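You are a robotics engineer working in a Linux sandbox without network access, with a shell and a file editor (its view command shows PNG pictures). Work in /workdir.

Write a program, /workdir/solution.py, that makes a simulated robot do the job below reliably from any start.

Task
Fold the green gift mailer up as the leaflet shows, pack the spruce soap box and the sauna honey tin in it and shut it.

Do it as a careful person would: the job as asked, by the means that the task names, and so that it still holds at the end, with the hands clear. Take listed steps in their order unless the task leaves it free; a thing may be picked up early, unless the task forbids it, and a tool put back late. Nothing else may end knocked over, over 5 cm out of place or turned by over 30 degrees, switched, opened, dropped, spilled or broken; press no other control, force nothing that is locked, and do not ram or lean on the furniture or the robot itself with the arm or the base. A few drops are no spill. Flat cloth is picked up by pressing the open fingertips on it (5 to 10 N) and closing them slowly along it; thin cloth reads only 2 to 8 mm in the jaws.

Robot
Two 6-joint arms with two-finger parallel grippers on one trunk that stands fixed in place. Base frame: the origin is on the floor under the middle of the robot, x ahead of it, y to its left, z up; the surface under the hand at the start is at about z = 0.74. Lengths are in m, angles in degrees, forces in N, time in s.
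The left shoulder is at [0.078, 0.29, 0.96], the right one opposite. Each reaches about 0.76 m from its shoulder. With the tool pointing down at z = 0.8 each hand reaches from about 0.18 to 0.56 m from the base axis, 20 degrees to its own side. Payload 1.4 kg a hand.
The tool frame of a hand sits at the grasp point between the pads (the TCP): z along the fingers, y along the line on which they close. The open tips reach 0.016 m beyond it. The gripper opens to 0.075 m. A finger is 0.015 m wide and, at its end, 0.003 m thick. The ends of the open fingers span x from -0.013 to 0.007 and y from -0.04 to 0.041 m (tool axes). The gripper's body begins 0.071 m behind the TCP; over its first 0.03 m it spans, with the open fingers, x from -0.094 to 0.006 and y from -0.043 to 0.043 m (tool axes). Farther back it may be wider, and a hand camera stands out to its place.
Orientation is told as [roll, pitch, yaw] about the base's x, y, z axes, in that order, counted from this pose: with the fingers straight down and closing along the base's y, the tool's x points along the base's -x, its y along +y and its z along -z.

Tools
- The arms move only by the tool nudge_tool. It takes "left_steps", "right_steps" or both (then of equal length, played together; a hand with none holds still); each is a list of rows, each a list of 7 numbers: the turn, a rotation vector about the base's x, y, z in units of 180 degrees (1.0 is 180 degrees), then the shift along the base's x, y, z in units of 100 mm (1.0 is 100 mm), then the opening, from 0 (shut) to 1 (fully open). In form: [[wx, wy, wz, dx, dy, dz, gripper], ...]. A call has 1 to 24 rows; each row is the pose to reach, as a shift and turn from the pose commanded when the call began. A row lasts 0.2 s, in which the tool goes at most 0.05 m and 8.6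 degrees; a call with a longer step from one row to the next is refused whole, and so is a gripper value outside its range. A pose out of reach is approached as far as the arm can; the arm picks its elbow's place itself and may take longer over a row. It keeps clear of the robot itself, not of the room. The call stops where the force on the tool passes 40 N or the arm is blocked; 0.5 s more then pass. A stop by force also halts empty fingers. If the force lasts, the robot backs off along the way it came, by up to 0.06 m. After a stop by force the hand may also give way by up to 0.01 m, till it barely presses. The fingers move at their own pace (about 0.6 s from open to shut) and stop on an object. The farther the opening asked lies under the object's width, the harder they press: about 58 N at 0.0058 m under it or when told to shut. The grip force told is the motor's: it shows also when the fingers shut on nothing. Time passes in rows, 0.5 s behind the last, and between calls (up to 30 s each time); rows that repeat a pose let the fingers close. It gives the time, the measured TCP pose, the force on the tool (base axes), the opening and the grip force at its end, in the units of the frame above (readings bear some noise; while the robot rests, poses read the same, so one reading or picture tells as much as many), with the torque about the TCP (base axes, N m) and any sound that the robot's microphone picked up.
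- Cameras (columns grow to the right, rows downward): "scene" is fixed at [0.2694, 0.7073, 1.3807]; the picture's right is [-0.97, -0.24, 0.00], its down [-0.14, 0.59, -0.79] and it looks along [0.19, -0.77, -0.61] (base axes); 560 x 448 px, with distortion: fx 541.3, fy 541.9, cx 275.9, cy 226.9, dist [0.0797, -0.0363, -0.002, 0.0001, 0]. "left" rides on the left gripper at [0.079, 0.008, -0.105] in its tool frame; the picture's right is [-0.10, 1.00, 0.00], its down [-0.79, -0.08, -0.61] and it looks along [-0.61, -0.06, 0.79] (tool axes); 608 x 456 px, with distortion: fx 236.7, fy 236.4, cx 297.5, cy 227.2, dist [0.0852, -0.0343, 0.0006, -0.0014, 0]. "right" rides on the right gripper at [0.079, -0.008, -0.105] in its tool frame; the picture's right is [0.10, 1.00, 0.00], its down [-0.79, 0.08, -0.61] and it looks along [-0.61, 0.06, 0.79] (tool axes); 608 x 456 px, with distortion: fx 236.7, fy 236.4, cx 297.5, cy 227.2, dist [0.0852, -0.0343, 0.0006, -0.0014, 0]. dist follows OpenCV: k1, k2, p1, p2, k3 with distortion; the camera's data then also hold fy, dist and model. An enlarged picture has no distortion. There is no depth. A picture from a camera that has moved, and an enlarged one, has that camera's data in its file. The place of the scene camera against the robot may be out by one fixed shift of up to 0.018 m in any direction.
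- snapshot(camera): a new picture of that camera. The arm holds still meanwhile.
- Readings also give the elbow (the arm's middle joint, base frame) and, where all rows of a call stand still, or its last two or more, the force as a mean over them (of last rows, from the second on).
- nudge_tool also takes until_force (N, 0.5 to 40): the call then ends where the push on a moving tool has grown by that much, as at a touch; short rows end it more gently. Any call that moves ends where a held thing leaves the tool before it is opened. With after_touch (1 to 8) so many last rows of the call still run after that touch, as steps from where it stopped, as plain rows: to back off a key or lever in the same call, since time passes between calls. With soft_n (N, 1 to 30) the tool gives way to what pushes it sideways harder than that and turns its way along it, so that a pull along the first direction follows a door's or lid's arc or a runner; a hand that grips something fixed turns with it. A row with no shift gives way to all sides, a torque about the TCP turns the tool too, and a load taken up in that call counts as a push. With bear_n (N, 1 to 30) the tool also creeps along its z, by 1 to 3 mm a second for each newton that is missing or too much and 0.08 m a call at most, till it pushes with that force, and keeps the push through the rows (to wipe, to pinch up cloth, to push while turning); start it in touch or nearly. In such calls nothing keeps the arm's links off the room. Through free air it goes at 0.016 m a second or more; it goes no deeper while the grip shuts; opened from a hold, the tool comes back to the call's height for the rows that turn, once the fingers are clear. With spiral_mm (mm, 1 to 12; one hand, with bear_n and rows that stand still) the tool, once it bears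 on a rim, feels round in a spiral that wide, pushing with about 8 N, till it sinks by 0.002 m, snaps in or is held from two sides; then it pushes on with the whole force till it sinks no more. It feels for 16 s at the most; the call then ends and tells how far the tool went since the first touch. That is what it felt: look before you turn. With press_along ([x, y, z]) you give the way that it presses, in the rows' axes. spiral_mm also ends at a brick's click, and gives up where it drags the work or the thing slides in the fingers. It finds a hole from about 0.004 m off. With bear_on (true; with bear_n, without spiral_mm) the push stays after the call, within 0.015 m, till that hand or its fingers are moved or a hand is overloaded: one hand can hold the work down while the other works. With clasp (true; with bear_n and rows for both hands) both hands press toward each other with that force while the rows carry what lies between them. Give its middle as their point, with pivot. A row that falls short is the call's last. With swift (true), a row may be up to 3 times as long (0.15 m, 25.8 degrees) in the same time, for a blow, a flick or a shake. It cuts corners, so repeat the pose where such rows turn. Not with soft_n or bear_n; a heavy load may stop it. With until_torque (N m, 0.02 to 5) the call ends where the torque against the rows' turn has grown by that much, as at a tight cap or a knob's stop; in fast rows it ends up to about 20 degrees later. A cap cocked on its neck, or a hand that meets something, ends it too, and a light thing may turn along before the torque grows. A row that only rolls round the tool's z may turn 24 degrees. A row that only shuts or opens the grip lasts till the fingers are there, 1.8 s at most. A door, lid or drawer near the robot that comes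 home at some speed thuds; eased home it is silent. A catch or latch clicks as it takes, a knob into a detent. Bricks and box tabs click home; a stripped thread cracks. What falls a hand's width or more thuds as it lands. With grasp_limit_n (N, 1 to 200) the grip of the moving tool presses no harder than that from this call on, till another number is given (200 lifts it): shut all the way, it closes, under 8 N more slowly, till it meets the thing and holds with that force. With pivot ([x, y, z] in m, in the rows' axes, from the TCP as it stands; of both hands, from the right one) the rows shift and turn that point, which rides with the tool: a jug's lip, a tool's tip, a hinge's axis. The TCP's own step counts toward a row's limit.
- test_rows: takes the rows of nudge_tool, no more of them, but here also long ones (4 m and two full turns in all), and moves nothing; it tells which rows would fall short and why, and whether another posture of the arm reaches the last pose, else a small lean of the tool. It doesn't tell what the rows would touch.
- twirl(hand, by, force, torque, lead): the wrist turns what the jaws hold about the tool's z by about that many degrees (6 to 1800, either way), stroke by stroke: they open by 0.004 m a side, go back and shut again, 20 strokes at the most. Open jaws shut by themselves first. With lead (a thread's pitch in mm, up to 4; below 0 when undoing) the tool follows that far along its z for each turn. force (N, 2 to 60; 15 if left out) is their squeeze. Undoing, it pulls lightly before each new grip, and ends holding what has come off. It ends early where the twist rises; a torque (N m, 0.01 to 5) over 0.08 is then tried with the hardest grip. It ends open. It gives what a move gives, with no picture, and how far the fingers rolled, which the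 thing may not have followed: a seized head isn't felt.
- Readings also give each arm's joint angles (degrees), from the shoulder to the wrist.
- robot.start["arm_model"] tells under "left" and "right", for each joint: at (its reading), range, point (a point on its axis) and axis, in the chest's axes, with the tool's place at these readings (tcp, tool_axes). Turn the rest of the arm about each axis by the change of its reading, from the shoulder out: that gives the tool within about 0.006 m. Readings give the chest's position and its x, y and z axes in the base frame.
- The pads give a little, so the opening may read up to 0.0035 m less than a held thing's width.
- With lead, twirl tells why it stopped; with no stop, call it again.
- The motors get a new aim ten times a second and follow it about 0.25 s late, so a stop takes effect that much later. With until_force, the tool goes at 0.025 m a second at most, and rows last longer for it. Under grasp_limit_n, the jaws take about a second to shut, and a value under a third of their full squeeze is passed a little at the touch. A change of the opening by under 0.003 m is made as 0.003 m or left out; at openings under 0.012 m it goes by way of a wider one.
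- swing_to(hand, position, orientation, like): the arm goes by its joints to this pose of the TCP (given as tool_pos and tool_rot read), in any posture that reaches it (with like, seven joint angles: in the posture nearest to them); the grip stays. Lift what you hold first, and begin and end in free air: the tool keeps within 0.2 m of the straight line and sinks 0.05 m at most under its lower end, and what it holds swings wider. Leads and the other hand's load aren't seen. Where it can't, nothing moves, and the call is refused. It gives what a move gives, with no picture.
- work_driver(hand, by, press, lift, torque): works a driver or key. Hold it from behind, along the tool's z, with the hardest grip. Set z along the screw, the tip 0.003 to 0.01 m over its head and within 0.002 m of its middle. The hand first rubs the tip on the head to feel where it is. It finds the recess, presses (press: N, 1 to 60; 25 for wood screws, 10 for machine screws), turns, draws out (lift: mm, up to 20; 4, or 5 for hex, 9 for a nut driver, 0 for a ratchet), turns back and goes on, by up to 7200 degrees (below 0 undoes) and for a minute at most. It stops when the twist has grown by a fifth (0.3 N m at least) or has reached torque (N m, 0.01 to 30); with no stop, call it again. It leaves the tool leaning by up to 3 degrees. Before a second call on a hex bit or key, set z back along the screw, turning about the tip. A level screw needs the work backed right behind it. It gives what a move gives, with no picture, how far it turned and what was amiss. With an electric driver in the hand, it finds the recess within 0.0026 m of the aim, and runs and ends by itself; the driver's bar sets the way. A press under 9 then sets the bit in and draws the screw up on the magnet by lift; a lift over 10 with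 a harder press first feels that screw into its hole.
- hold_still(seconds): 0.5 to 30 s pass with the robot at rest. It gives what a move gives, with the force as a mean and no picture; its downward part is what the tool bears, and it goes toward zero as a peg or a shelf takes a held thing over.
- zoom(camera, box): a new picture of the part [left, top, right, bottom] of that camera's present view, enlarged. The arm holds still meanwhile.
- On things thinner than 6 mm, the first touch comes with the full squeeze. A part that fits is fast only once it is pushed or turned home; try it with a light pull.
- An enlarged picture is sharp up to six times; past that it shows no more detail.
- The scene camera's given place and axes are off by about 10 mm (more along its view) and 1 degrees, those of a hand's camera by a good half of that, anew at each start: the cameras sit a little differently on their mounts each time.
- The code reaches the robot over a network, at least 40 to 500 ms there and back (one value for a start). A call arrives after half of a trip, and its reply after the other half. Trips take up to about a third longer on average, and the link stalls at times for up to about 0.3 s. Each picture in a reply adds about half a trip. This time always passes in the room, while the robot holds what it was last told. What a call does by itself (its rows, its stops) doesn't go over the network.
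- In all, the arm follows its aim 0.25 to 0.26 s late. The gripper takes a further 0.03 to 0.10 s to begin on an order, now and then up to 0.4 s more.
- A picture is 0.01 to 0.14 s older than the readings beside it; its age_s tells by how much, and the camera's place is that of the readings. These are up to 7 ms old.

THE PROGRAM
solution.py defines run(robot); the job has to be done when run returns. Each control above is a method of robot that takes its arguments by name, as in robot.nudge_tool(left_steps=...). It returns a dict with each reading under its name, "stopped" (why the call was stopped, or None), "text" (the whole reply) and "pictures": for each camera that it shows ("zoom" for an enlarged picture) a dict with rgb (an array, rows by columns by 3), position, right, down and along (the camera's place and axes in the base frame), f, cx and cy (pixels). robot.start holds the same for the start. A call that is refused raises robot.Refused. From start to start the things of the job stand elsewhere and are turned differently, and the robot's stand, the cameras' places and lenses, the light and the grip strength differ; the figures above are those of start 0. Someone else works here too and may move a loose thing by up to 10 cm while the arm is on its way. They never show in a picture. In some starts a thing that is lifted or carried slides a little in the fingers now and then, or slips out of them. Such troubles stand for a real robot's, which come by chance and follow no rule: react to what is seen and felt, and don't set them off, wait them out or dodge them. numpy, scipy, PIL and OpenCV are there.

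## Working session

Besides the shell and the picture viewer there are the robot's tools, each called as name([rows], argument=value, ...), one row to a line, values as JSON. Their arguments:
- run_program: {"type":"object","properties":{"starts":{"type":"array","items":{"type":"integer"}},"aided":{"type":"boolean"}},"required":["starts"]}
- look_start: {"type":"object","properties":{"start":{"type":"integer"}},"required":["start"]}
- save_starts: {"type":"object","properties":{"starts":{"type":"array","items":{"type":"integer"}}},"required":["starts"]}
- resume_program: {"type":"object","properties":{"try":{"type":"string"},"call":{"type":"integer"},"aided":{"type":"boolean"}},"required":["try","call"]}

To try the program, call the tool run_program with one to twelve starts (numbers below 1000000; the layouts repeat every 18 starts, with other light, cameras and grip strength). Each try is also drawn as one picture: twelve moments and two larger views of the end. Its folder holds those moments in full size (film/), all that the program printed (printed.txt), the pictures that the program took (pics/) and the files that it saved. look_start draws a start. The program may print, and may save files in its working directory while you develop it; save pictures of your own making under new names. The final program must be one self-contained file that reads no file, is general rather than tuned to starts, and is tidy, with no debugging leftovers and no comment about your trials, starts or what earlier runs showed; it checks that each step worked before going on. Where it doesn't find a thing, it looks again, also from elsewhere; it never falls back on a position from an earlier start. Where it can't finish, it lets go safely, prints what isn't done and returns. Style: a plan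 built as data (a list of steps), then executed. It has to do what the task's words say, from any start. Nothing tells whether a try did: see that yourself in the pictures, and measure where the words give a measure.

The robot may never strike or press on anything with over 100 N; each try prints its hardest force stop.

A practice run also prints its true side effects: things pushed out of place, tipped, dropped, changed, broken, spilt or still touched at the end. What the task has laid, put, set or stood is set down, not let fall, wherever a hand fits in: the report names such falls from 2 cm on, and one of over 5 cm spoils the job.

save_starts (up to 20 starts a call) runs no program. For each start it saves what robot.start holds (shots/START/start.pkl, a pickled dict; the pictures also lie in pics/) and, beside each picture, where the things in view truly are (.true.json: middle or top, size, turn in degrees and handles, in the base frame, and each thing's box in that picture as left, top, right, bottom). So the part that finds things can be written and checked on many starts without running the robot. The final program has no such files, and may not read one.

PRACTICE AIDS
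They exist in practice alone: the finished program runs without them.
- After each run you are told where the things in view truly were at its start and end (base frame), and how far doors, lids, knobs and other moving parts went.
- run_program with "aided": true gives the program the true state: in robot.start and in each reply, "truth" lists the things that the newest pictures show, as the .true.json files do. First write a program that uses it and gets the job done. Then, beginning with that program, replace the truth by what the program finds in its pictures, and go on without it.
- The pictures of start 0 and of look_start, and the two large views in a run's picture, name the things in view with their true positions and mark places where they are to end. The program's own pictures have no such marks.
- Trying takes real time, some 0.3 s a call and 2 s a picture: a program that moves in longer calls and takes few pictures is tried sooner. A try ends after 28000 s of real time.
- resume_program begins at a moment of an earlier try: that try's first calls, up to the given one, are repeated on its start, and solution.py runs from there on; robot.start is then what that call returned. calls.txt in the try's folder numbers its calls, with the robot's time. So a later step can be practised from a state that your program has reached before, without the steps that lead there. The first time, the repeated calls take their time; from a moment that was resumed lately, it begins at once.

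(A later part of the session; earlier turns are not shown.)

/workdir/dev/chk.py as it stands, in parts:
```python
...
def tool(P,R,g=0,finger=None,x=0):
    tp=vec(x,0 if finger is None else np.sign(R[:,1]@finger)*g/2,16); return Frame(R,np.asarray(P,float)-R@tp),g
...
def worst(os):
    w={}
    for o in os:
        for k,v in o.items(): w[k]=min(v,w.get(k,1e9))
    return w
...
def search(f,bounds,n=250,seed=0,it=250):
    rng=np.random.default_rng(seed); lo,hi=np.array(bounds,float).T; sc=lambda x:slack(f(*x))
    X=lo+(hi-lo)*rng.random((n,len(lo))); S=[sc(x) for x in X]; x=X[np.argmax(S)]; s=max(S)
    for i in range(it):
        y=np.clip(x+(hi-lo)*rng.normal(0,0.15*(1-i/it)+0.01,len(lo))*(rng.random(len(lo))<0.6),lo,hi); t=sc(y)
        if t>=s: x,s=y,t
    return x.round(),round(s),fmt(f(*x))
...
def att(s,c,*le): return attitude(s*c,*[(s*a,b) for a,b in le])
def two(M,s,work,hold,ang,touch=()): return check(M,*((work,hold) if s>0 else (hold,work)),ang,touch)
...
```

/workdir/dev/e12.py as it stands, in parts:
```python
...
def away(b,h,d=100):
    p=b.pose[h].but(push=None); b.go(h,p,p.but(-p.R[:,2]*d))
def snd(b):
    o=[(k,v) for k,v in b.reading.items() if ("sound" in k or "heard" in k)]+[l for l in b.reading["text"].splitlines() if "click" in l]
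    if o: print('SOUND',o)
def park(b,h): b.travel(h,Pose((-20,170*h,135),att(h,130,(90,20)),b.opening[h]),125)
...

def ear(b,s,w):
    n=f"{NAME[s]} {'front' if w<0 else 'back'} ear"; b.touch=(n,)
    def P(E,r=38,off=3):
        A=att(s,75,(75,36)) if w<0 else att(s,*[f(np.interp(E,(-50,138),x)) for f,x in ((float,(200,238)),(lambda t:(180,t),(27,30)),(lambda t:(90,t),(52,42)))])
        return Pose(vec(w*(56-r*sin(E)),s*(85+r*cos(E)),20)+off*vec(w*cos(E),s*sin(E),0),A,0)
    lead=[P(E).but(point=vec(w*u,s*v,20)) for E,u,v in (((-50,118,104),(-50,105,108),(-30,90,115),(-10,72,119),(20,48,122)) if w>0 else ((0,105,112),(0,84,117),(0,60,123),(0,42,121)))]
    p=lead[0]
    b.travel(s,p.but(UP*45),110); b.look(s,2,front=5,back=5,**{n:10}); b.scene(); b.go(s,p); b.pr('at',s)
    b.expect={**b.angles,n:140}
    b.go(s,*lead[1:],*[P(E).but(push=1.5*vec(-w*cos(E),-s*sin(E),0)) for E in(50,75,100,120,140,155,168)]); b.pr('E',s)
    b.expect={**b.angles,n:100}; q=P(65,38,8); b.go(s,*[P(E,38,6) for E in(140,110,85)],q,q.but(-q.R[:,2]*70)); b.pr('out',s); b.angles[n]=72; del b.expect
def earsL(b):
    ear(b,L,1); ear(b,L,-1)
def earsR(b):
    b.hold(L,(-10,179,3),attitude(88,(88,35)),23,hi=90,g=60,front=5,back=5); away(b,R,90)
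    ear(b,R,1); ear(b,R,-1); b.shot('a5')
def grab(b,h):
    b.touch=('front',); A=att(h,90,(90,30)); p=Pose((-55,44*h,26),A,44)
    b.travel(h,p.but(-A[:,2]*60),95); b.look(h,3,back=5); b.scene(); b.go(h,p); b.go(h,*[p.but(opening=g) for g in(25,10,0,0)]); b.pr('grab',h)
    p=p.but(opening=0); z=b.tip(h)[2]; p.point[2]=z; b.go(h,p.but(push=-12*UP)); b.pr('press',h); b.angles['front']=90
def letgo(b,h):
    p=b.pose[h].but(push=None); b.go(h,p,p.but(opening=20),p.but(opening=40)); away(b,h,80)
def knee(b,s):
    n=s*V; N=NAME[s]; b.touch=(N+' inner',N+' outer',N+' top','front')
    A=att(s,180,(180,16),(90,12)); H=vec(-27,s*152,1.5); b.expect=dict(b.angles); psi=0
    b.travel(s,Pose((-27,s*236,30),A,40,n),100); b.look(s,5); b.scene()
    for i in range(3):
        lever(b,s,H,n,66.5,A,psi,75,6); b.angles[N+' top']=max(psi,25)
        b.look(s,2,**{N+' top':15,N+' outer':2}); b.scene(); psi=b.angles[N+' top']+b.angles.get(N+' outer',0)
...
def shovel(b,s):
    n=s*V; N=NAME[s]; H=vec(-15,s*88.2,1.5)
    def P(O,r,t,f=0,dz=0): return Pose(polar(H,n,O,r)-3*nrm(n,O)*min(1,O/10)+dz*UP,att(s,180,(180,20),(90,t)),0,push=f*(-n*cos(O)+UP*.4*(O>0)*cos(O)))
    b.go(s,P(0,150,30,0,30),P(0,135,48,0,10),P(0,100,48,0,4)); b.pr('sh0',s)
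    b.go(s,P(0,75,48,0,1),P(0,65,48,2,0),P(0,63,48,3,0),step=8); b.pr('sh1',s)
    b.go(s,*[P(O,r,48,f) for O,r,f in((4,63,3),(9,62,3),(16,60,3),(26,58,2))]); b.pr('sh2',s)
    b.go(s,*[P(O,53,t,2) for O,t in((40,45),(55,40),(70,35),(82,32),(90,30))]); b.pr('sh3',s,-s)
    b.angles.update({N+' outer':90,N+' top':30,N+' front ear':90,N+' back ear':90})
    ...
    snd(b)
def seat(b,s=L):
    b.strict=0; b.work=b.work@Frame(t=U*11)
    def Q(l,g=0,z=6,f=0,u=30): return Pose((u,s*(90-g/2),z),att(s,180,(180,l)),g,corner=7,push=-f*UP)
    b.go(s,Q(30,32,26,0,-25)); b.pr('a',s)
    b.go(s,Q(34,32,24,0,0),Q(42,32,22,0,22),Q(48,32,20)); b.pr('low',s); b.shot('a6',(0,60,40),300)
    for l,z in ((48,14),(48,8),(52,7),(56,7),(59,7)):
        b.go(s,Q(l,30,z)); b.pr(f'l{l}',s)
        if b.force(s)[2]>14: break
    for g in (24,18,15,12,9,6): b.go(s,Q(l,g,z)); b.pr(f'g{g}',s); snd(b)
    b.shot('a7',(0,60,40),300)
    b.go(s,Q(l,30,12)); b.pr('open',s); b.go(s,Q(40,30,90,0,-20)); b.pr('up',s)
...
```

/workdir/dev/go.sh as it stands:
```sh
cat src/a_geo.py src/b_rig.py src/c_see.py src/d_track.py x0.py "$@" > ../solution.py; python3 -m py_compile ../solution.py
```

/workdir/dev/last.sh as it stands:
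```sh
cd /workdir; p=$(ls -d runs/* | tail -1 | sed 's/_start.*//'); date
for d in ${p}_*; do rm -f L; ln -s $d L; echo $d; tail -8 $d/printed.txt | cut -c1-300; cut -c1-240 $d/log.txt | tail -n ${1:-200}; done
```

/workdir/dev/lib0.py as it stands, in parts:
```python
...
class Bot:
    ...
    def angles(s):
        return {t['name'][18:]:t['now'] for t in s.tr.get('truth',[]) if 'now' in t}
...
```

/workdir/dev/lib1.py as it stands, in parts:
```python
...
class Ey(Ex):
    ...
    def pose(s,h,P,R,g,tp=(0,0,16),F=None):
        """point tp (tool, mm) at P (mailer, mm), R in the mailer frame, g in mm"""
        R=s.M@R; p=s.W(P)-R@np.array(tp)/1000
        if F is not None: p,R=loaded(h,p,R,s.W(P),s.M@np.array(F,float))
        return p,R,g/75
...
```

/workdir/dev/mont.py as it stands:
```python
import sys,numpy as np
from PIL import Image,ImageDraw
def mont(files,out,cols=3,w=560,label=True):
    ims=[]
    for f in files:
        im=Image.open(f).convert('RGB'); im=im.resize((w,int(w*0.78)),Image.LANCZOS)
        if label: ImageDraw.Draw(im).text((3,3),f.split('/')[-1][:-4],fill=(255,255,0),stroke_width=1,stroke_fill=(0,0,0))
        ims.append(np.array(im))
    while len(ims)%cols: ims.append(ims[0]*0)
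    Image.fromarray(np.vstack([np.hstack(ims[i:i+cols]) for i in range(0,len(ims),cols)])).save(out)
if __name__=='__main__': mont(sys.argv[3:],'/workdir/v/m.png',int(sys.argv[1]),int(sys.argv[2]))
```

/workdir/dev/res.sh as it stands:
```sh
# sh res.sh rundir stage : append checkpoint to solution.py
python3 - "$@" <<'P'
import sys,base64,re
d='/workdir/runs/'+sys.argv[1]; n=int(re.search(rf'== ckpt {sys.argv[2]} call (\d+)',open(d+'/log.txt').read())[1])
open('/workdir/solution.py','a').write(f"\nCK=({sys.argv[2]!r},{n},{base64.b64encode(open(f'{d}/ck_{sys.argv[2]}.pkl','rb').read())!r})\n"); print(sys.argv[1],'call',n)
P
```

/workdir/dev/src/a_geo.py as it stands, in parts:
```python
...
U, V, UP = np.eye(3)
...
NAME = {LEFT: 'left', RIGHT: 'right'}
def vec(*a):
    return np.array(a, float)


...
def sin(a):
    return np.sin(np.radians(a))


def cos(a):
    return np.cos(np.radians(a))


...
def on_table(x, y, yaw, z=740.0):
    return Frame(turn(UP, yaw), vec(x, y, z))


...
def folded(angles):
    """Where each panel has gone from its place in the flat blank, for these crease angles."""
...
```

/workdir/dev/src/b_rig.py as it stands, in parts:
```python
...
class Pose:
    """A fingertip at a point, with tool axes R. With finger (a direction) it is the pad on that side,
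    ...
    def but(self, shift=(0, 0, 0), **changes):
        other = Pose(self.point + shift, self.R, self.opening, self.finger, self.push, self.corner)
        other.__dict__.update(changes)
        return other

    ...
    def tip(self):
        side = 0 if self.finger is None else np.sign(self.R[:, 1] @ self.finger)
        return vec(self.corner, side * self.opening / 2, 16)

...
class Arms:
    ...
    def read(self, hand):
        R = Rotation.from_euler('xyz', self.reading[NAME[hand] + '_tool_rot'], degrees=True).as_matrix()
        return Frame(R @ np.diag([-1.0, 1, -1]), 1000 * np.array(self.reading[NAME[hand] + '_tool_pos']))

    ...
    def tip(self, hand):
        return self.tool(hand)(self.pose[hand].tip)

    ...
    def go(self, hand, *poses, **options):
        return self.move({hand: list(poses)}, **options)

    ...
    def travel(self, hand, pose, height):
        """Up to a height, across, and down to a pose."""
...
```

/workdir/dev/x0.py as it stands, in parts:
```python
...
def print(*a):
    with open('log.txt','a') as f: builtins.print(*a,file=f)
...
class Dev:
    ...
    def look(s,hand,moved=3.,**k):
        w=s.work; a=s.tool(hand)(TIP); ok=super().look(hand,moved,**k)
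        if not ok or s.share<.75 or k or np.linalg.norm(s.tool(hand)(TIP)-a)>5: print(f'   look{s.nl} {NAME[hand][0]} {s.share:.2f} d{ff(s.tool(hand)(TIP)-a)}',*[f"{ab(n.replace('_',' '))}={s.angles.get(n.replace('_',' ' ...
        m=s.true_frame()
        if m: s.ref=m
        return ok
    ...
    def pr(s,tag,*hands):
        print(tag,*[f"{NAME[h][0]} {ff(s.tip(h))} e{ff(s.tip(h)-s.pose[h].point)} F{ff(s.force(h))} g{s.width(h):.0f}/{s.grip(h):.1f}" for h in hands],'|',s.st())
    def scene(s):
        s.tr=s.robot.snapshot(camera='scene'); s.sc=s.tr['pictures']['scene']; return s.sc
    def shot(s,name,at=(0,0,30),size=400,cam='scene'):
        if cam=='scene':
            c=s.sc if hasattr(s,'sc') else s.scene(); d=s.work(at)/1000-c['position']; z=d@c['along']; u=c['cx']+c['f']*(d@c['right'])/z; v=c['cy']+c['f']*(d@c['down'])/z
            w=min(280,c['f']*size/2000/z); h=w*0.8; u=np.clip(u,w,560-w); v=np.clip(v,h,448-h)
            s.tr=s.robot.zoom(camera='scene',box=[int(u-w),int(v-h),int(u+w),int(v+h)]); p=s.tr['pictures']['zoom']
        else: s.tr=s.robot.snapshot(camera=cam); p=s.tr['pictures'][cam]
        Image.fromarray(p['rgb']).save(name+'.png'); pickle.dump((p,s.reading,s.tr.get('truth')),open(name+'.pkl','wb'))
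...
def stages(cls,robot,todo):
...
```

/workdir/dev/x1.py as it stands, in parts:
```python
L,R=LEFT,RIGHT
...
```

resume_program(try="049_start13", call=127, aided=true)

```text
start 13: the program ran to its end; ended at 188 s after 15 calls; force stops 0; side effects: gift box front is still touched; picture: runs/053_start13/film.png
truly, at the start (base frame, m): green gift mailer middle [0.351, -0.133, 0.741], turned -106.0 degrees; spruce soap box middle [0.27, 0.183, 0.753], turned -91.0 degrees; green gift mailer inside top [0.355, -0.134, 0.743], turned -106.0 degrees; sauna honey tin middle [0.363, 0.175, 0.753], turned -101.0 degrees; green gift mailer front wall middle [0.27, -0.11, 0.741], turned to 0.0 degrees (shut 90.0, open 0.0); green gift mailer left front ear middle [0.3, -0.006, 0.741], turned to -0.0 degrees (shut 90.0, open 0.0); green gift mailer left outer wall middle [0.383, -0.018, 0.741], turned to -0.0 degrees (shut 90.0, open 0.0); green gift mailer back wall middle [0.432, -0.156, 0.741], turned to -0.0 degrees (shut 90.0, open 0.0); green gift mailer right front ear middle [0.241, -0.215, 0.741], turned to -0.0 degrees (shut 90.0, open 0.0); green gift mailer right outer wall middle [0.318, -0.247, 0.741], turned to -0.0 degrees (shut 90.0, open 0.0); green gift mailer left wall top middle [0.392, 0.014, 0.741], turned to 0.0 degrees (shut 90.0, open 0.0); green gift mailer left back ear middle [0.46, -0.051, 0.741], turned to 0.0 degrees (shut 90.0, open 0.0); small order tray middle [0.315, 0.179, 0.745], turned -95.0 degrees; green gift mailer right wall top middle [0.309, -0.28, 0.741], turned to 0.0 degrees (shut 90.0, open 0.0); green gift mailer right back ear middle [0.401, -0.26, 0.741], turned to 0.0 degrees (shut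 90.0, open 0.0); green gift mailer left inner wall middle [0.401, 0.046, 0.741], turned to 0.0 degrees (shut 90.0, open 0.0)
truly, at the end (base frame, m): green gift mailer middle [0.409, -0.165, 0.743], turned -116.0 degrees; spruce soap box middle [0.27, 0.183, 0.753], turned -91.0 degrees; green gift mailer inside top [0.413, -0.167, 0.744], turned -116.0 degrees; sauna honey tin middle [0.363, 0.175, 0.753], turned -101.0 degrees; green gift mailer right front ear middle [0.339, -0.233, 0.773], turned to 76.2 degrees (shut 90.0, open 0.0); green gift mailer front wall middle [0.357, -0.141, 0.773], turned to 83.7 degrees (shut 90.0, open 0.0); green gift mailer left inner wall middle [0.452, -0.075, 0.812], turned to 72.9 degrees (shut 90.0, open 0.0); green gift mailer left front ear middle [0.417, -0.072, 0.776], turned to 81.3 degrees (shut 90.0, open 0.0); green gift mailer left wall top middle [0.464, -0.051, 0.795], turned to 29.9 degrees (shut 90.0, open 0.0); green gift mailer left outer wall middle [0.455, -0.069, 0.768], turned to 50.4 degrees (shut 90.0, open 0.0); green gift mailer right outer wall middle [0.357, -0.273, 0.742], turned to 0.9 degrees (shut 90.0, open 0.0); green gift mailer right back ear middle [0.402, -0.265, 0.774], turned to 71.1 degrees (shut 90.0, open 0.0); green gift mailer left back ear middle [0.48, -0.101, 0.777], turned to 78.8 degrees (shut 90.0, open 0.0); green gift mailer left lid wing middle [0.517, -0.109, 0.857], turned to -0.1 degrees (shut 90.0, open 0.0); green gift mailer right wall top middle [0.343, -0.303, 0.742], turned to -0.2 degrees (shut 90.0, open 0.0); green gift mailer back wall middle [0.462, -0.191, 0.773], turned to 80.6 degrees (shut 90.0, open 0.0)
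truly, parts that move: green gift mailer front wall turns from 90 (shut) to 0 (open) degrees: 0 at the start, 0 to 86.9 on the way, 83.7 at the end; green gift mailer left front ear turns from 90 (shut) to 0 (open) degrees: -0 at the start, -0 to 90 on the way, 81.3 at the end; green gift mailer left outer wall turns from 90 (shut) to 0 (open) degrees: -0 at the start, -0 to 90.5 on the way, 50.4 at the end; green gift mailer back wall turns from 90 (shut) to 0 (open) degrees: -0 at the start, -0 to 80.6 on the way, 80.6 at the end; green gift mailer right front ear turns from 90 (shut) to 0 (open) degrees: -0 at the start, -0 to 76.2 on the way, 76.2 at the end; green gift mailer right outer wall turns from 90 (shut) to 0 (open) degrees: -0 at the start, -0 to 0.9 on the way, 0.9 at the end; green gift mailer left wall top turns from 90 (shut) to 0 (open) degrees: 0 at the start, 0 to 57.3 on the way, 29.9 at the end; green gift mailer left back ear turns from 90 (shut) to 0 (open) degrees: 0 at the start, 0 to 90 on the way, 78.8 at the end
```

```bash
cd /workdir/dev; sh last.sh; cd /workdir/L; python3 /workdir/dev/mont.py 2 600 a6.png a7.png
```

```text
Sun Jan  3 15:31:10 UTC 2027
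runs/053_start13
a l -30,78,23 e-5,4,-3 F-5,3,2 g32/1.0 | B=78 F=87 lbe=90 lfe=90 li=119 lo=90 lt=32 rbe=71 rfe=76 M11,-10,0 y-2 t0
low l 12,80,8 e-18,6,-12 F-2,-1,0 g32/2.8 | B=78 F=86 lbe=90 lfe=90 li=122 lo=90 lt=32 rbe=71 rfe=76 M18,-10,1 y-3 t0
l48 l 20,80,7 e-10,5,-7 F-8,3,5 g30/2.3 | B=78 F=85 lbe=90 lfe=90 li=123 lo=90 lt=34 rbe=71 rfe=76 M22,-11,1 y-3 t0
l48 l 21,79,6 e-9,4,-2 F-12,4,15 g30/4.0 | B=78 F=85 lbe=90 lfe=90 li=123 lo=90 lt=34 rbe=71 rfe=76 M24,-13,1 y-4 t0
g24 l 22,81,6 e-8,3,-2 F-6,0,12 g25/8.6 | B=78 F=86 lbe=90 lfe=90 li=124 lo=90 lt=38 rbe=71 rfe=76 M24,-13,2 y-4 t1
   ! stopped in row 1 (left hand): the held thing left the tool; the commanded pose is now the  []
g18 l 24,83,7 e-6,2,-1 F-1,0,0 g19/6.7 | B=78 F=85 lbe=90 lfe=90 li=123 lo=90 lt=46 rbe=71 rfe=76 M25,-13,1 y-4 t0
g15 l 25,84,7 e-5,1,-1 F-7,4,8 g15/9.3 | B=79 F=85 lbe=90 lfe=90 li=124 lo=90 lt=49 rbe=71 rfe=76 M27,-13,2 y-4 t1
   ! stopped in row 1 (left hand): the held thing left the tool; the commanded pose is now the  []
g12 l 27,86,8 e-3,2,-0 F-0,1,0 g13/5.6 | B=79 F=85 lbe=90 lfe=90 li=122 lo=90 lt=53 rbe=71 rfe=76 M29,-13,2 y-3 t2
g9 l 27,88,7 e-3,3,-1 F-2,1,5 g10/10.0 | B=80 F=85 lbe=90 lfe=90 li=122 lo=90 lt=56 rbe=71 rfe=76 M29,-13,3 y-3 t2
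g6 l 27,89,7 e-3,2,-1 F-0,-1,5 g9/30.3 | B=80 F=85 lbe=90 lfe=90 li=122 lo=90 lt=57 rbe=71 rfe=76 M30,-13,3 y-3 t2
open l 28,77,11 e-2,2,-1 F-3,2,0 g30/1.6 | B=80 F=83 lbe=89 lfe=89 li=113 lo=89 lt=45 rbe=71 rfe=76 M30,-12,1 y-3 t0
up l -16,74,89 e4,-1,-1 F0,0,-0 g30/0.0 | B=81 F=84 lbe=79 lfe=81 li=73 lo=51 lt=30 rbe=71 rfe=76 M27,-9,2 y-3 t1
== ckpt seat call 142 t=187.7
```

View /workdir/v/m.png

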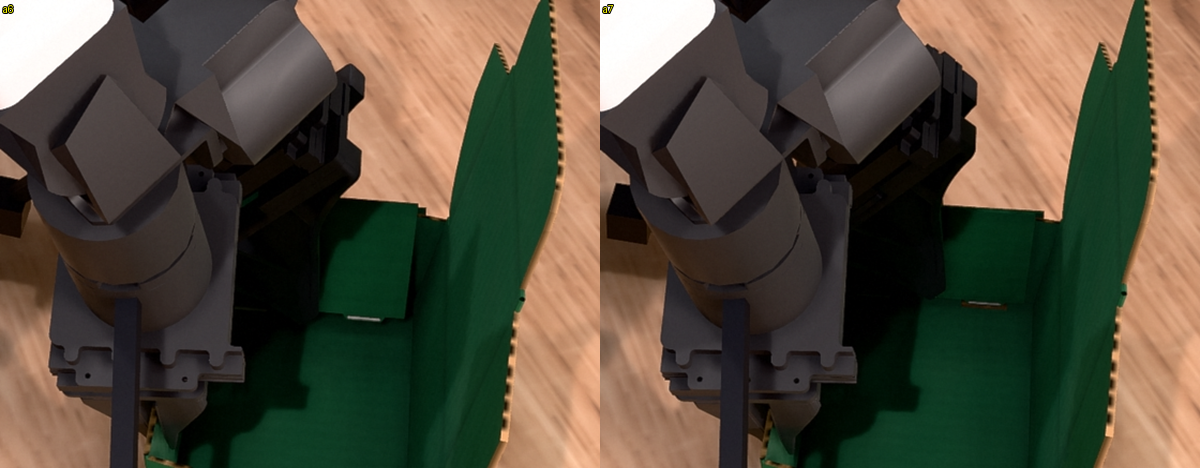

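```bash
cd /workdir/dev; cat > s9.py <<'P'
exec(open('chk.py').read())
import sys
def run(s,Ms):
    N=NAME[s]; O=NAME[-s]
    ang={'front':88,'back':84,N+' outer':90,N+' top':55,N+' inner':122,N+' front ear':90,N+' back ear':90,O+' front ear':80,O+' back ear':80}
    if s<0: ang.update({O+' outer':90,O+' top':90,O+' inner':90})
    def f(lu,t,u0,c,ha,be,u):
        a=tool((u0,s*84,22),att(s,180,(180,lu),(90,t)),14)
        p=tool((u,s*84,68),att(-s,c,(ha,be)),0)
        return worst([two(on_table(*m),s,a,p,ang,(N+' top',N+' inner',N+' outer',N+' front ear',N+' back ear','front')) for m in Ms])
    for bmax in (25,35,45):
        for c in ((60,120),(150,210),(230,290)):
            print(s,bmax,search(f,[(20,48),(0,14),(-28,-5),c,(60,170),(0,bmax),(10,42)],n=80,it=200))
run(int(sys.argv[1]),[(370,-145,-18)])
P
(python3 s9.py 1 > /tmp/a &  python3 s9.py -1 > /tmp/b; wait); cat /tmp/a /tmp/b
```

```text
1 25 (array([ 48.,   3., -16.,  90.,  81.,   6.,  37.]), -8, 'cL:front=2 cR:lid=4 hh=12')
1 25 (array([ 48.,   4., -27., 151.,  69.,  18.,  28.]), -10, 'pL=39 cL:front=-0 cR:left wing=-0 hh=31')
1 25 (array([ 47.,   5., -24., 254., 108.,  21.,  29.]), -10, 'cL:front=0 jR=2 cR:lid=0 guard=41 hh=8')
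1 35 (array([ 47.,   3., -17.,  89., 104.,   3.,  36.]), -8, 'cL:front=2 cR:tuck=2 hh=11')
1 35 (array([ 44.,   3., -25., 165., 124.,  19.,  36.]), -10, 'cL:front=-0 cR:lid=-0 guard=19 hh=13')
1 35 (array([ 45.,   9.,  -8., 253.,  83.,  24.,  27.]), -11, 'cL:left inner=-1 jR=7 cR:lid=-1 guard=31 hh=12')
1 45 (array([ 48.,   0., -24.,  91.,  89.,  27.,  35.]), -10, 'cL:front=0 cR:tuck=3 hh=9')
1 45 (array([ 48.,   1., -23., 169.,  76.,  18.,  30.]), -11, 'cL:front=-0 cR:lid=-1 guard=14 hh=17')
1 45 (array([ 48.,   2., -15., 250.,  76.,  28.,  22.]), -10, 'cL:front=1 jR=11 cR:lid=-0 hh=10')
-1 25 (array([ 48.,   0., -11.,  87., 120.,  25.,  12.]), -18, 'jL=-3 cL:right inner=31 jR=14 pR=-3 cR:front=0 guard=4 hh=-0')
-1 25 (array([ 33.,   7.,  -5., 156.,  89.,  16.,  14.]), -210, 'jL=-99 jR=20 pR=10 cR:right inner=-1')
-1 25 (array([ 47.,   4.,  -5., 251., 121.,  23.,  18.]), -14, 'jL=10 cL:lid=1 jR=12 pR=2 cR:front=0 guard=9 hh=4')
-1 35 (array([ 46.,   4.,  -7., 107., 111.,  35.,  41.]), -15, 'jL=-1 cL:tuck=-1 jR=12 pR=0 cR:front=-1 guard=27 hh=3')
-1 35 (array([ 26.,   3., -18., 190., 107.,  33.,  25.]), -15, 'jL=1 cL:lid=-1 jR=27 pR=9 cR:right inner=2 guard=19 hh=3')
-1 35 (array([ 41.,   6.,  -5., 257., 100.,  34.,  36.]), -11, 'jL=5 cL:lid=-1 jR=15 pR=5 cR:right inner=-0 guard=13 hh=7')
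-1 45 (array([ 45.,   5.,  -5., 120.,  99.,  44.,  41.]), -12, 'jL=1 cL:lid=-1 jR=13 pR=3 cR:right inner=0 hh=6')
-1 45 (array([ 33.,  12.,  -6., 203., 101.,  45.,  42.]), -11, 'jL=17 cL:lid=-1 jR=17 pR=8 cR:right top=-1 hh=17')
-1 45 (array([ 20.,  14.,  -8., 239.,  99.,  45.,  40.]), -11, 'jL=21 cL:lid=-1 jR=27 pR=23 cR:right top=-1 guard=40 hh=7')
```

```bash
cd /workdir/runs; cut -c1-230 051_start13/log.txt | head -24; echo; cut -c1-230 045_start13/log.txt | head -26; ls 051_start13
```

```text
   look12 l 0.94 d-5,4,5 F=90 B=94 lbe=-36 | B=92 lbe=-41 rbe=-41 rfe=-26 M3,0,1 y0 t0
at l 119,104,22 e1,0,2 F-5,0,1 g0/42.9 | B=92 lbe=-41 rbe=-41 rfe=-26
E l 47,50,22 e2,1,2 F-5,1,2 g0/42.4 | B=81 F=86 lbe=172 rbe=-41 rfe=-26
out l -8,153,62 e1,0,-1 F3,-1,-1 g0/42.5 | B=81 F=86 lbe=87 rbe=-41 rfe=-26
   look13 l 0.74 d2,1,-2 F=83 B=83 lfe=-42 | F=86 lbe=87 lfe=-26 rbe=-41 rfe=-26
at l -108,113,19 e-3,1,-1 F-0,1,2 g0/41.7 | F=86 lbe=87 lfe=-26 rbe=-41 rfe=-26
E l -52,50,17 e-7,2,-3 F5,0,-1 g0/42.6 | B=83 F=112 lbe=87 lfe=4 rbe=-40 rfe=-26 M6,-2,1 y-2 t0
out l -10,150,76 e4,2,-0 F0,0,-1 g0/42.7 | F=88 lbe=87 lfe=4 rbe=-40 rfe=-26 M16,-1,1 y-4 t0
== ckpt earsL call 75 t=103.7
   look14 l 0.84 d-27,-2,1 F=94 B=85 | lbe=87 lfe=4 rbe=-40 rfe=-26 M16,-1,1 y-4 t0
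hold l -16,183,-1 e-6,4,-8 F4,-0,25 g60/0.1 | lbe=87 lfe=4 rbe=-40 rfe=-26
   look15 r 0.92 d-4,-2,1 F=94 B=85 rbe=-34 | B=83 lbe=87 lfe=4 rbe=-40
at r 117,-101,23 e-1,3,3 F-1,0,2 g0/46.5 | B=80 lbe=87 lfe=4 rbe=-41
E r 49,-48,23 e3,0,3 F-2,-1,-3 g0/46.1 | B=76 F=87 lbe=87 lfe=4 rbe=169
out r -2,-154,64 e7,-1,2 F0,0,-2 g0/45.9 | lbe=87 lfe=4 rbe=86 rfe=-26
   look16 r 0.99 d2,-4,1 F=89 B=80 rfe=-23 | F=87 lbe=87 lfe=4 rbe=86 rfe=-26
at r -112,-116,18 e-7,-4,-2 F1,-1,1 g0/46.2 | F=87 lbe=87 lfe=4 rbe=86 rfe=-26
E r -54,-50,20 e-9,-2,-0 F2,1,-1 g0/45.7 | B=77 F=110 lbe=87 lfe=3 rbe=86 rfe=4 M5,1,1 y1 t0
out r -12,-146,79 e2,2,2 F-1,0,-2 g0/46.0 | lbe=87 lfe=3 rbe=86 rfe=4 M15,2,1 y4 t0
== ckpt earsR call 92 t=131.7
   look17 r 0.74 d-19,5,-1 B=78 | F=87 lbe=87 lfe=3 rbe=86 rfe=4 M15,2,1 y4 t0
grab r -54,-41,26 e1,3,0 F0,-1,0 g2/60.1 | B=77 F=88 lbe=87 lfe=3 rbe=86 rfe=4
press r -55,-45,23 e0,-1,-3 F-2,0,27 g2/59.8 | B=77 F=88 lbe=87 lfe=3 rbe=86 rfe=4
== ckpt grabR call 99 t=139.8

   look12 l 1.00 d-5,4,5 F=90 B=94 lbe=-36 | B=92 lbe=-41 rbe=-41 rfe=-26 M3,0,1 y0 t0
at l 118,105,20 e0,1,0 F-5,0,1 g0/42.9 | B=92 lbe=-41 rbe=-41 rfe=-26
E l 27,58,21 e-1,-1,1 F-4,2,2 g0/42.4 | B=84 lbe=139 rbe=-41 rfe=-26
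out l -3,159,62 e2,1,-1 F2,0,-1 g0/42.8 | B=84 lbe=70 rbe=-41 rfe=-26
   look13 l 0.82 d3,0,-3 F=84 B=86 lfe=-17 | F=86 lbe=70 lfe=-26 rbe=-41 rfe=-26
at l -108,113,19 e-3,1,-1 F0,0,2 g0/42.6 | F=86 lbe=70 lfe=-26 rbe=-41 rfe=-26
E l -32,60,18 e-4,2,-2 F4,-0,-1 g0/43.1 | B=84 F=78 lbe=70 lfe=138 rbe=-41 rfe=-26 M2,-9,1 y0 t0
out l -15,154,75 e4,1,-2 F0,-1,-2 g0/42.7 | F=78 lbe=70 lfe=69 rbe=-41 rfe=-26 M2,-9,1 y0 t0
== ckpt earsL call 75 t=102.4
   look14 l 0.76 d-4,4,3 F=81 B=87 | lbe=70 lfe=69 rbe=-41 rfe=-26 M2,-9,1 y0 t0
hold l -13,182,4 e-3,3,-3 F4,0,20 g60/0.1 | lbe=70 lfe=69 rbe=-41 rfe=-26
   look15 r 0.82 d-2,4,1 F=81 B=86 rbe=-35 | B=84 lbe=70 lfe=69 rbe=-41
at r 117,-103,21 e-1,1,1 F-1,0,1 g0/45.6 | B=80 lbe=70 lfe=69 rbe=-40
E r 28,-56,20 e0,2,-0 F-1,-1,-4 g0/45.8 | B=84 F=78 lfe=69 rbe=142 rfe=-26
out r 3,-160,65 e7,-2,2 F-0,0,-1 g0/45.5 | lbe=70 lfe=69 rbe=71 rfe=-26
   look16 r 0.85 d2,1,2 F=80 B=85 rfe=-23 | F=78 lbe=70 lfe=69 rbe=71 rfe=-26
at r -110,-116,19 e-5,-4,-1 F1,0,2 g0/45.8 | F=78 lbe=70 lfe=69 rbe=71 rfe=-26
E r -32,-57,21 e-4,2,1 F1,-1,-0 g0/45.5 | B=84 F=80 lbe=70 lfe=69 rbe=71 rfe=151
out r -11,-150,77 e8,3,0 F-0,-0,-2 g0/46.6 | lbe=70 lfe=69 rbe=71 rfe=76
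== ckpt earsR call 93 t=130.1
   look17 r 0.95 d-1,-2,-1 B=86 | F=80 lbe=70 lfe=69 rbe=71 rfe=76
grab r -55,-44,26 e-0,-0,0 F-1,-3,8 g2/60.0 | B=84 F=90 lbe=70 lfe=69 rbe=71 rfe=76
press r -55,-46,25 e0,-2,-1 F-2,-6,23 g2/60.1 | B=84 F=90 lbe=70 lfe=69 rbe=71 rfe=76
== ckpt grabR call 100 t=137.3
   look18 l 1.25 d8,3,-1 | B=84 F=90 lbe=70 lfe=69 rbe=71 rfe=76
catch l -28,213,0 e-1,-4,3 F-4,10,4 g39/3.8 | B=84 F=90 lbe=70 lfe=69 rbe=71 rfe=76
a5.pkl
a5.png
a7.pkl
a7.png
calls.txt
ck_earsL.pkl
ck_earsR.pkl
ck_feel.pkl
ck_grabR.pkl
ck_kneeL.pkl
ck_roll.pkl
ck_seat.pkl
ck_shovelL.pkl
film
film.png
log.txt
look12.pkl
look13.pkl
look14.pkl
look15.pkl
look16.pkl
look17.pkl
look18.pkl
look19.pkl
pics
printed.txt
solution.py
```

```bash
cd /workdir/dev; python3 - <<'P'
s=open('e12.py').read()
i=s.index('def ear(b'); j=s.index('def letgo')
s=s[:i]+'''def ear(b,s,w):
    n=f"{NAME[s]} {'front' if w<0 else 'back'} ear"; b.touch=(n,'front'); z=20 if w>0 else 24
    def P(E,r=38,off=3):
        k=np.interp(E,(-50,138),(0,1))
        A=att(s,90-15*k,(90,42),(0,6+9*k)) if w<0 else att(s,200+38*k,(180,27+3*k),(90,52-10*k))
        return Pose(vec(w*(56-r*sin(E)),s*(85+r*cos(E)),z)+off*vec(w*cos(E),s*sin(E),0),A,0)
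    lead=[P(E).but(point=vec(w*u,s*v,z)) for E,u,v in (((-50,118,104),(-50,105,108),(-30,90,115),(-10,72,119),(20,48,122)) if w>0 else ((-50,100,112),(-30,84,117),(0,60,123),(20,44,123)))]
    p=lead[0]
    b.travel(s,p.but(UP*45),110); b.look(s,2,back=5,**{n:10}); b.scene(); b.go(s,p); b.pr('at',s)
    b.expect={**b.angles,n:140}
    b.go(s,*lead[1:],*[P(E).but(push=1.*vec(-w*cos(E),-s*sin(E),0)) for E in(50,75,100,120,140,152,162)]); b.pr('E',s)
    b.expect={**b.angles,n:100}; q=P(65,38,8); b.go(s,*[P(E,38,6) for E in(140,110,85)],q,q.but(-q.R[:,2]*70)); b.pr('out',s); b.angles[n]=84; del b.expect
def earsR(b):
    grab(b,L); away(b,R,90); ear(b,R,1); ear(b,R,-1)
def earsL(b):
    letgo(b,L); park(b,L); grab(b,R); ear(b,L,1); ear(b,L,-1); b.shot('a5')
def upright(b,h=L):
    b.touch=('tuck','front'); A=att(h,180,(125,38))
    def P(B,d): return Pose(folded({**b.angles,'back':B})['tuck']((252,40*h,0))+U*d,A,0)
    b.go(h,Pose((-10,150*h,150),att(h,150,(110,30)),0)); b.look(h,2,back=6,lid=6,tuck=5); b.scene(); B=b.angles['back']
    b.go(h,P(B,35).but((0,70*h,20)),P(B,35)); b.pr('behind',h)
    for t in (88,92,95): b.go(h,P(t,14)); b.pr(f'B{t}',h)
    b.go(h,P(86,30),P(86,30).but((0,90*h,20))); b.pr('off',h); b.angles['back']=90
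def grab(b,h):
    b.touch=('front',); A=att(h,90,(90,42)); p=Pose((-55,38*h,30),A,44)
    b.travel(h,p.but(-A[:,2]*60),95); b.look(h,3,back=5); b.scene(); b.go(h,p); b.go(h,*[p.but(opening=g) for g in(25,10,0,0)]); b.pr('grab',h)
    p=p.but(opening=0); z=b.tip(h)[2]; p.point[2]=z; b.go(h,p.but(push=-12*UP)); b.pr('press',h); b.angles['front']=90
'''+s[j:]
i=s.index('def seat'); 
s=s[:i]+'''def seat(b,s=L):
    b.strict=0
    def Q(g,z=20,t=0,f=0): return Pose((-15,s*(89.7-g/2),z),att(s,180,(180,28),(90,t)),g,corner=7,push=-f*UP)
    b.go(s,Q(24)); b.pr('a',s)
    for g in (16,12,9,6,0): b.go(s,Q(max(g,9.5)).but(opening=g)); b.pr(f'g{g}',s); snd(b)
    for f in (6,12): b.go(s,Q(9.5,20,0,f).but(opening=7)); b.pr(f'f{f}',s); snd(b)
    b.shot('a7',(0,60,40),300)
    b.go(s,Q(30)); b.pr('open',s)
def run(robot): stages(X,robot,[begin,first,second,back,over,earsR,earsL,upright,kneeL,shovelL,feel,roll,seat])
'''
s=s.replace("((4,63,3),(9,62,3),(16,60,3),(26,58,2))","((4,63,3),(9,62,3),(16,60,3),(26,58,2))")
open('e13.py','w').write(s)
P
sh go.sh x1.py e13.py; python3 dry.py 362 -135 -16; python3 dry.py 385 -145 -12 | grep -v "^first\|^second\|^back\|^begin"
```

```text
over:761 pL=10
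earsR:792>grab:804 cL:front=0
earsR:792>grab:805 cL:front=-0
earsR:792>away:734 cL:front=-0
earsR:792>ear:787 cL:front=-0 pR=-11 cR:right front ear=10 cR:right back ear=8
earsR:792>ear:789 cL:front=-0 cR:right back ear=3 cR:right front ear=0 cR:right inner=9
earsR:792>ear:790 cL:front=-0 cR:right front ear=-1 cR:right back ear=0
earsL:794>letgo:807 cL:front=-0
earsL:794>grab:804 cR:right front ear=7 cR:front=-1
earsL:794>grab:805 cR:front=-1
earsL:794>ear:787 cL:left front ear=8 cR:front=-1 cL:left wing=-1 cL:left back ear=8
earsL:794>ear:789 cR:front=-1 cL:left back ear=3 cL:left front ear=1 cL:left inner=8
earsL:794>ear:790 cL:left front ear=-1 cR:front=-1 cL:left back ear=1
upright:798 cR:front=-1
upright:799 cR:front=-1
upright:800 cL:tuck=6 cR:front=-1
upright:801 cL:tuck=4 cR:front=-1
kneeL:826>knee:811 cR:front=-1
knee:813>lever:772 cR:front=-1
knee:813>lever:775 cR:front=-1
knee:813>lever:777 cR:front=-1
shovelL:827>shovel:819 cR:front=-1
shovelL:827>shovel:820 cL:left inner=9 cR:front=-1
shovelL:827>shovel:821 cR:front=-1
shovelL:827>shovel:822 cL:left front ear=-1 cR:front=-1
feel:831 cL:left front ear=6 cR:front=-1
feel:833 cL:left front ear=9 cR:front=-1
roll:837 cL:left front ear=10 cR:front=-1
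roll:838 cL:left front ear=5 cR:front=-1 cL:left wing=6
roll:840 cL:left inner=-1 cR:front=-1 cL:left top=-1
seat:845 cL:left inner=4 cR:front=-1 cL:left outer=3
seat:846 cL:left top=-0 cR:front=-1 cL:left outer=-0 cL:left inner=-1
seat:847 cL:left inner=-1 cR:front=-1
seat:849 cL:left outer=2 cR:front=-1
time 174
earsR:792>grab:804 cL:front=-0
earsR:792>grab:805 cL:front=-0
earsR:792>away:734 cL:front=-0
earsR:792>ear:787 cL:front=-0 jR=6 cR:right front ear=9 cR:right back ear=8
earsR:792>ear:789 cL:front=-0 cR:right back ear=3 cR:right front ear=1
earsR:792>ear:790 cL:front=-0 cR:right front ear=-1 cR:right back ear=-0
earsL:794>letgo:807 cL:front=-0
earsL:794>grab:804 cR:right front ear=7 cR:front=-1
earsL:794>grab:805 cR:front=-1
earsL:794>ear:787 cL:left front ear=8 cR:front=-1 cL:left wing=-1 cL:left back ear=7
earsL:794>ear:789 cR:front=-1 cL:left back ear=3 cL:left front ear=1 cL:left inner=8
earsL:794>ear:790 cL:left front ear=-1 cR:front=-1 cL:left back ear=1
upright:798 cR:front=-1
upright:799 cR:front=-1
upright:800 cL:tuck=6 cR:front=-1
upright:801 jL=-99 cL:tuck=5 cR:front=-1
kneeL:826>knee:811 cR:front=-1
knee:813>lever:772 cR:front=-1
knee:813>lever:775 cR:front=-1
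knee:813>lever:777 cR:front=-1
shovelL:827>shovel:819 cR:front=-1
shovelL:827>shovel:820 cL:left inner=10 cR:front=-1
shovelL:827>shovel:821 cR:front=-1
shovelL:827>shovel:822 cL:left front ear=-1 cR:front=-1
feel:831 cL:left front ear=6 cR:front=-1
feel:833 cL:left front ear=9 cR:front=-1
roll:837 cL:left front ear=9 cR:front=-1
roll:838 cL:left front ear=5 cR:front=-1 cL:left wing=7
roll:840 cL:left inner=-1 cR:front=-1 cL:left top=-1
seat:845 cL:left inner=4 cR:front=-1 cL:left outer=3
seat:846 cL:left top=-0 cR:front=-1 cL:left outer=-1 cL:left inner=-1
seat:847 cL:left inner=-1 cR:front=-1
seat:849 cL:left outer=2 cR:front=-1
time 173
```

```bash
cd /workdir/dev; python3 - <<'P'
s=open('e13.py').read()
s=s.replace("A=att(s,90-15*k,(90,42),(0,6+9*k)) if w<0","r-=5*(60<E<130); A=att(s,90-10*k,(90,42),(0,np.interp(E,(110,160),(0,14)))) if w<0")
s=s.replace("b.travel(s,p.but(UP*45),110); b.look(s,2,back=5","b.travel(s,p.but(UP*45+s*V*60*(w>0)),110); b.go(s,p.but(UP*35)); b.look(s,2,back=5")
s=s.replace("grab(b,L); away(b,R,90);","grab(b,L,0); away(b,R,90); slide(b,L,on_table(388,-146,-12));")
s=s.replace("def grab(b,h):","""def slide(b,h,to):
    p=b.pose[h].but(push=None); b.work=to; b.state[22:]=(*to.t[:2],to.yaw); b.go(h,p); b.pr('slid',h); b.go(h,p.but(push=-12*UP)); b.pr('press',h)
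def grab(b,h,f=12):""").replace("b.go(h,p.but(push=-12*UP)); b.pr('press',h); b.angles","b.go(h,p.but(push=-f*UP)); b.pr('press',h); b.angles")
s=s.replace("P(86,30).but((0,90*h,20))","P(86,30).but((-10,90*h,0))")
open('e13.py','w').write(s)
P
sh go.sh x1.py e13.py; python3 dry.py 362 -135 -16 | sed 's/c[LR]:front=-*[01]//' | grep = | grep "^ear\|^upr"; sh res.sh 044_start13 over
```

```text
earsR:792>ear:787  cR:right back ear=10
earsR:792>ear:789  cR:right front ear=-1 cR:right inner=9 cR:right back ear=3
earsR:792>ear:790  cR:right front ear=-0 cR:right back ear=-0
earsL:794>grab:806 cR:right front ear=7 
earsL:794>ear:787 cL:left front ear=9  cL:left back ear=9
earsL:794>ear:789  cL:left front ear=-1 cL:left inner=8 cL:left back ear=3
earsL:794>ear:790 cL:left front ear=-1  cL:left back ear=1
upright:799 jL=3 
upright:800 cL:tuck=6 
upright:801 jL=-99 cL:tuck=5 
044_start13 call 63
```

```bash
cd /workdir/dev; python3 - <<'P'
s=open('e13.py').read()
s=s.replace("q=P(65,38,8); b.go(s,*[P(E,38,6) for E in(140,110,85)],q,","q=P(65,38,8) if w>0 else P(135,36,5); b.go(s,*[P(E,38,6) for E in(140,110,85) if w>0],q,")
s=s.replace("b.go(h,P(86,30),P(86,30).but((-10,90*h,0)))","b.go(h,P(90,22),P(90,22).but((0,55*h,10)),P(90,22).but((-50,100*h,0)))")
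s=s.replace("A=att(h,180,(125,38))","A=att(h,180,(128,44))")
open('e13.py','w').write(s)
P
sh go.sh x1.py e13.py; python3 dry.py 362 -135 -16 | sed 's/c[LR]:front=-*[01]//' | grep = | grep "^upr"; sh res.sh 044_start13 over
```

```text
upright:800 cL:tuck=4 
upright:801 cL:tuck=-0 
044_start13 call 63
```

resume_program(try="044_start13", call=63, aided=true)

```text
start 13: the program ran to its end; ended at 154 s after 52 calls; force stops 0; side effects: gift box front is still touched; picture: runs/054_start13/film.png
truly, at the start (base frame, m): green gift mailer middle [0.351, -0.133, 0.741], turned -106.0 degrees; spruce soap box middle [0.27, 0.183, 0.753], turned -91.0 degrees; green gift mailer inside top [0.355, -0.134, 0.743], turned -106.0 degrees; sauna honey tin middle [0.363, 0.175, 0.753], turned -101.0 degrees; green gift mailer front wall middle [0.27, -0.11, 0.741], turned to 0.0 degrees (shut 90.0, open 0.0); green gift mailer left front ear middle [0.3, -0.006, 0.741], turned to -0.0 degrees (shut 90.0, open 0.0); green gift mailer left outer wall middle [0.383, -0.018, 0.741], turned to -0.0 degrees (shut 90.0, open 0.0); green gift mailer back wall middle [0.432, -0.156, 0.741], turned to -0.0 degrees (shut 90.0, open 0.0); green gift mailer right front ear middle [0.241, -0.215, 0.741], turned to -0.0 degrees (shut 90.0, open 0.0); green gift mailer right outer wall middle [0.318, -0.247, 0.741], turned to -0.0 degrees (shut 90.0, open 0.0); green gift mailer left wall top middle [0.392, 0.014, 0.741], turned to 0.0 degrees (shut 90.0, open 0.0); green gift mailer left back ear middle [0.46, -0.051, 0.741], turned to 0.0 degrees (shut 90.0, open 0.0); small order tray middle [0.315, 0.179, 0.745], turned -95.0 degrees; green gift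 mailer right wall top middle [0.309, -0.28, 0.741], turned to 0.0 degrees (shut 90.0, open 0.0); green gift mailer right back ear middle [0.401, -0.26, 0.741], turned to 0.0 degrees (shut 90.0, open 0.0); green gift mailer left inner wall middle [0.401, 0.046, 0.741], turned to 0.0 degrees (shut 90.0, open 0.0)
truly, at the end (base frame, m): green gift mailer middle [0.389, -0.144, 0.742], turned -105.0 degrees; spruce soap box middle [0.27, 0.183, 0.753], turned -91.0 degrees; green gift mailer inside top [0.393, -0.145, 0.743], turned -105.0 degrees; green gift mailer right front ear middle [0.338, -0.221, 0.771], turned to 84.8 degrees (shut 90.0, open 0.0); green gift mailer front wall middle [0.337, -0.13, 0.772], turned to 89.8 degrees (shut 90.0, open 0.0); green gift mailer tuck flap middle [0.48, -0.168, 0.93], turned to 0.9 degrees (shut 90.0, open 0.0); green gift mailer right outer wall middle [0.359, -0.259, 0.742], turned to 0.2 degrees (shut 90.0, open 0.0); green gift mailer right back ear middle [0.403, -0.24, 0.775], turned to 79.7 degrees (shut 90.0, open 0.0); green gift mailer left lid wing middle [0.489, -0.068, 0.853], turned to 0.0 degrees (shut 90.0, open 0.0); green gift mailer right wall top middle [0.351, -0.292, 0.742], turned to -0.2 degrees (shut 90.0, open 0.0); green gift mailer back wall middle [0.448, -0.159, 0.772], turned to 78.1 degrees (shut 90.0, open 0.0); green gift mailer lid middle [0.464, -0.164, 0.853], turned to -0.0 degrees (shut 90.0, open 0.0); green gift mailer left front ear middle [0.382, -0.053, 0.771], turned to 86.0 degrees (shut 90.0, open 0.0); green gift mailer right inner wall middle [0.342, -0.324, 0.742], turned to 0.2 degrees (shut 90.0, open 0.0); green gift mailer right lid wing middle [0.439, -0.26, 0.853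], turned to 0.4 degrees (shut 90.0, open 0.0); green gift mailer left back ear middle [0.447, -0.069, 0.775], turned to 83.1 degrees (shut 90.0, open 0.0)
truly, parts that move: green gift mailer front wall turns from 90 (shut) to 0 (open) degrees: 0 at the start, 0 to 89.8 on the way, 89.8 at the end; green gift mailer left front ear turns from 90 (shut) to 0 (open) degrees: -0 at the start, -25.7 to 165.9 on the way, 86 at the end; green gift mailer left outer wall turns from 90 (shut) to 0 (open) degrees: -0 at the start, -0 to 0.5 on the way, 0.2 at the end; green gift mailer back wall turns from 90 (shut) to 0 (open) degrees: -0 at the start, -0 to 95.1 on the way, 78.1 at the end; green gift mailer right front ear turns from 90 (shut) to 0 (open) degrees: -0 at the start, -25.7 to 164.9 on the way, 84.8 at the end; green gift mailer right outer wall turns from 90 (shut) to 0 (open) degrees: -0 at the start, -0 to 0.2 on the way, 0.2 at the end; green gift mailer left wall top turns from 90 (shut) to 0 (open) degrees: 0 at the start, -0.2 to 0 on the way, -0.2 at the end; green gift mailer left back ear turns from 90 (shut) to 0 (open) degrees: 0 at the start, -40.6 to 163.9 on the way, 83.1 at the end
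```

```bash
cd /workdir/dev; sh last.sh
```

```text
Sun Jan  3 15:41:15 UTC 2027
runs/054_start13
   look12 l 0.72 d-3,2,1 B=97 | F=86 lbe=-41 lfe=-26 rbe=-41 rfe=-26 M3,0,1 y0 t0
grab l -53,36,29 e2,-2,-1 F-3,1,1 g2/59.9 | B=95 F=89 lbe=-41 lfe=-26 rbe=-41 rfe=-26
press l -53,36,29 e2,-2,0 F-3,0,2 g2/59.8 | B=95 F=89 lbe=-41 lfe=-26 rbe=-41 rfe=-26
slid l -53,39,30 e2,1,1 F3,-0,3 g2/60.3 | B=94 F=89 lbe=-41 lfe=-26 rfe=-26 M2,-7,1 y8 t0
press l -55,42,24 e0,4,-5 F-3,3,26 g2/59.9 | B=94 F=89 lbe=-41 lfe=-26 rfe=-26 M4,-6,1 y9 t0
   look13 r 0.94 d-1,-5,-1 B=99 rbe=-36 | B=94 F=89 lbe=-41 lfe=-26 rbe=-41 M4,-6,1 y9 t0
at r 116,-105,19 e-2,-1,-1 F-2,-0,1 g0/45.7 | B=94 F=89 lbe=-41 lfe=-26 rbe=-41
E r 41,-51,20 e-1,-1,0 F-3,-2,3 g0/46.1 | B=81 F=89 lbe=-41 lfe=-26 rbe=158 rfe=-26
out r 1,-152,64 e6,-2,2 F1,-1,-2 g0/45.7 | B=81 F=89 lbe=-41 lfe=-26 rbe=80 rfe=-26
   look14 r 0.83 d1,-5,1 B=83 rfe=-22 | B=81 F=89 lbe=-41 lfe=-26 rbe=80 rfe=-26
at r -107,-113,24 e-7,-1,-0 F1,-2,1 g0/46.1 | B=81 F=89 lbe=-40 lfe=-26 rbe=80 rfe=-26
E r -41,-50,24 e1,-0,-0 F-2,-2,2 g0/45.5 | B=81 F=89 lbe=-40 lfe=-26 rbe=80 rfe=165
out r -21,-109,74 e0,1,-1 F-0,1,-2 g0/45.7 | B=81 F=89 lbe=-40 lfe=-26 rbe=80 rfe=85
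== ckpt earsR call 86 t=115.6
   look15 r 0.71 d1,-2,-0 B=83 | B=81 F=87 lfe=-26 rbe=80 rfe=85
grab r -56,-38,28 e-1,-0,-2 F1,-0,1 g2/59.9 | B=81 F=90 lfe=-26 rbe=80 rfe=85 M-1,-1,0 y-2 t0
press r -57,-41,23 e-2,-3,-5 F-2,-2,27 g2/60.1 | B=81 F=90 lfe=-26 rbe=80 rfe=85 M-1,-1,1 y-2 t0
   look16 l 0.92 d-1,-0,4 B=82 lbe=-35 | B=81 F=90 lbe=-40 rbe=80 rfe=85 M-1,-1,1 y-2 t0
at l 115,106,17 e-3,2,-3 F-4,1,2 g0/46.2 | B=81 F=90 lbe=-40 rbe=80 rfe=85
E l 43,50,21 e2,0,1 F-4,2,3 g0/46.4 | B=78 F=90 lbe=164 lfe=-26 rbe=80 rfe=85
out l -5,149,61 e-1,-1,-2 F2,-1,-3 g0/46.0 | B=78 F=90 lbe=83 lfe=-26 rbe=80 rfe=85
   look17 l 0.99 d3,1,-2 B=80 lfe=-20 | B=78 F=90 lbe=83 lfe=-26 rbe=80 rfe=85
at l -105,112,24 e-5,-0,-0 F1,0,1 g0/45.9 | B=78 F=90 lbe=83 lfe=-26 rbe=80 rfe=85
E l -40,49,26 e1,-1,2 F-4,1,2 g0/45.9 | B=78 F=90 lbe=83 lfe=166 rbe=80 rfe=85
out l -22,111,76 e-1,1,0 F1,-0,-2 g0/46.0 | B=78 F=90 lbe=83 lfe=86 rbe=80 rfe=85
== ckpt earsL call 110 t=148.1
   look18 l 1.01 d-1,-1,-1 B=78 L=-1 T=-1 | B=78 F=90 lbe=83 lfe=86 rbe=80 rfe=85
   ! None ['row 6 (row 6: the arm is stretched; short by 0.011 m and 1.0 degrees)']
TROUBLE cut
```

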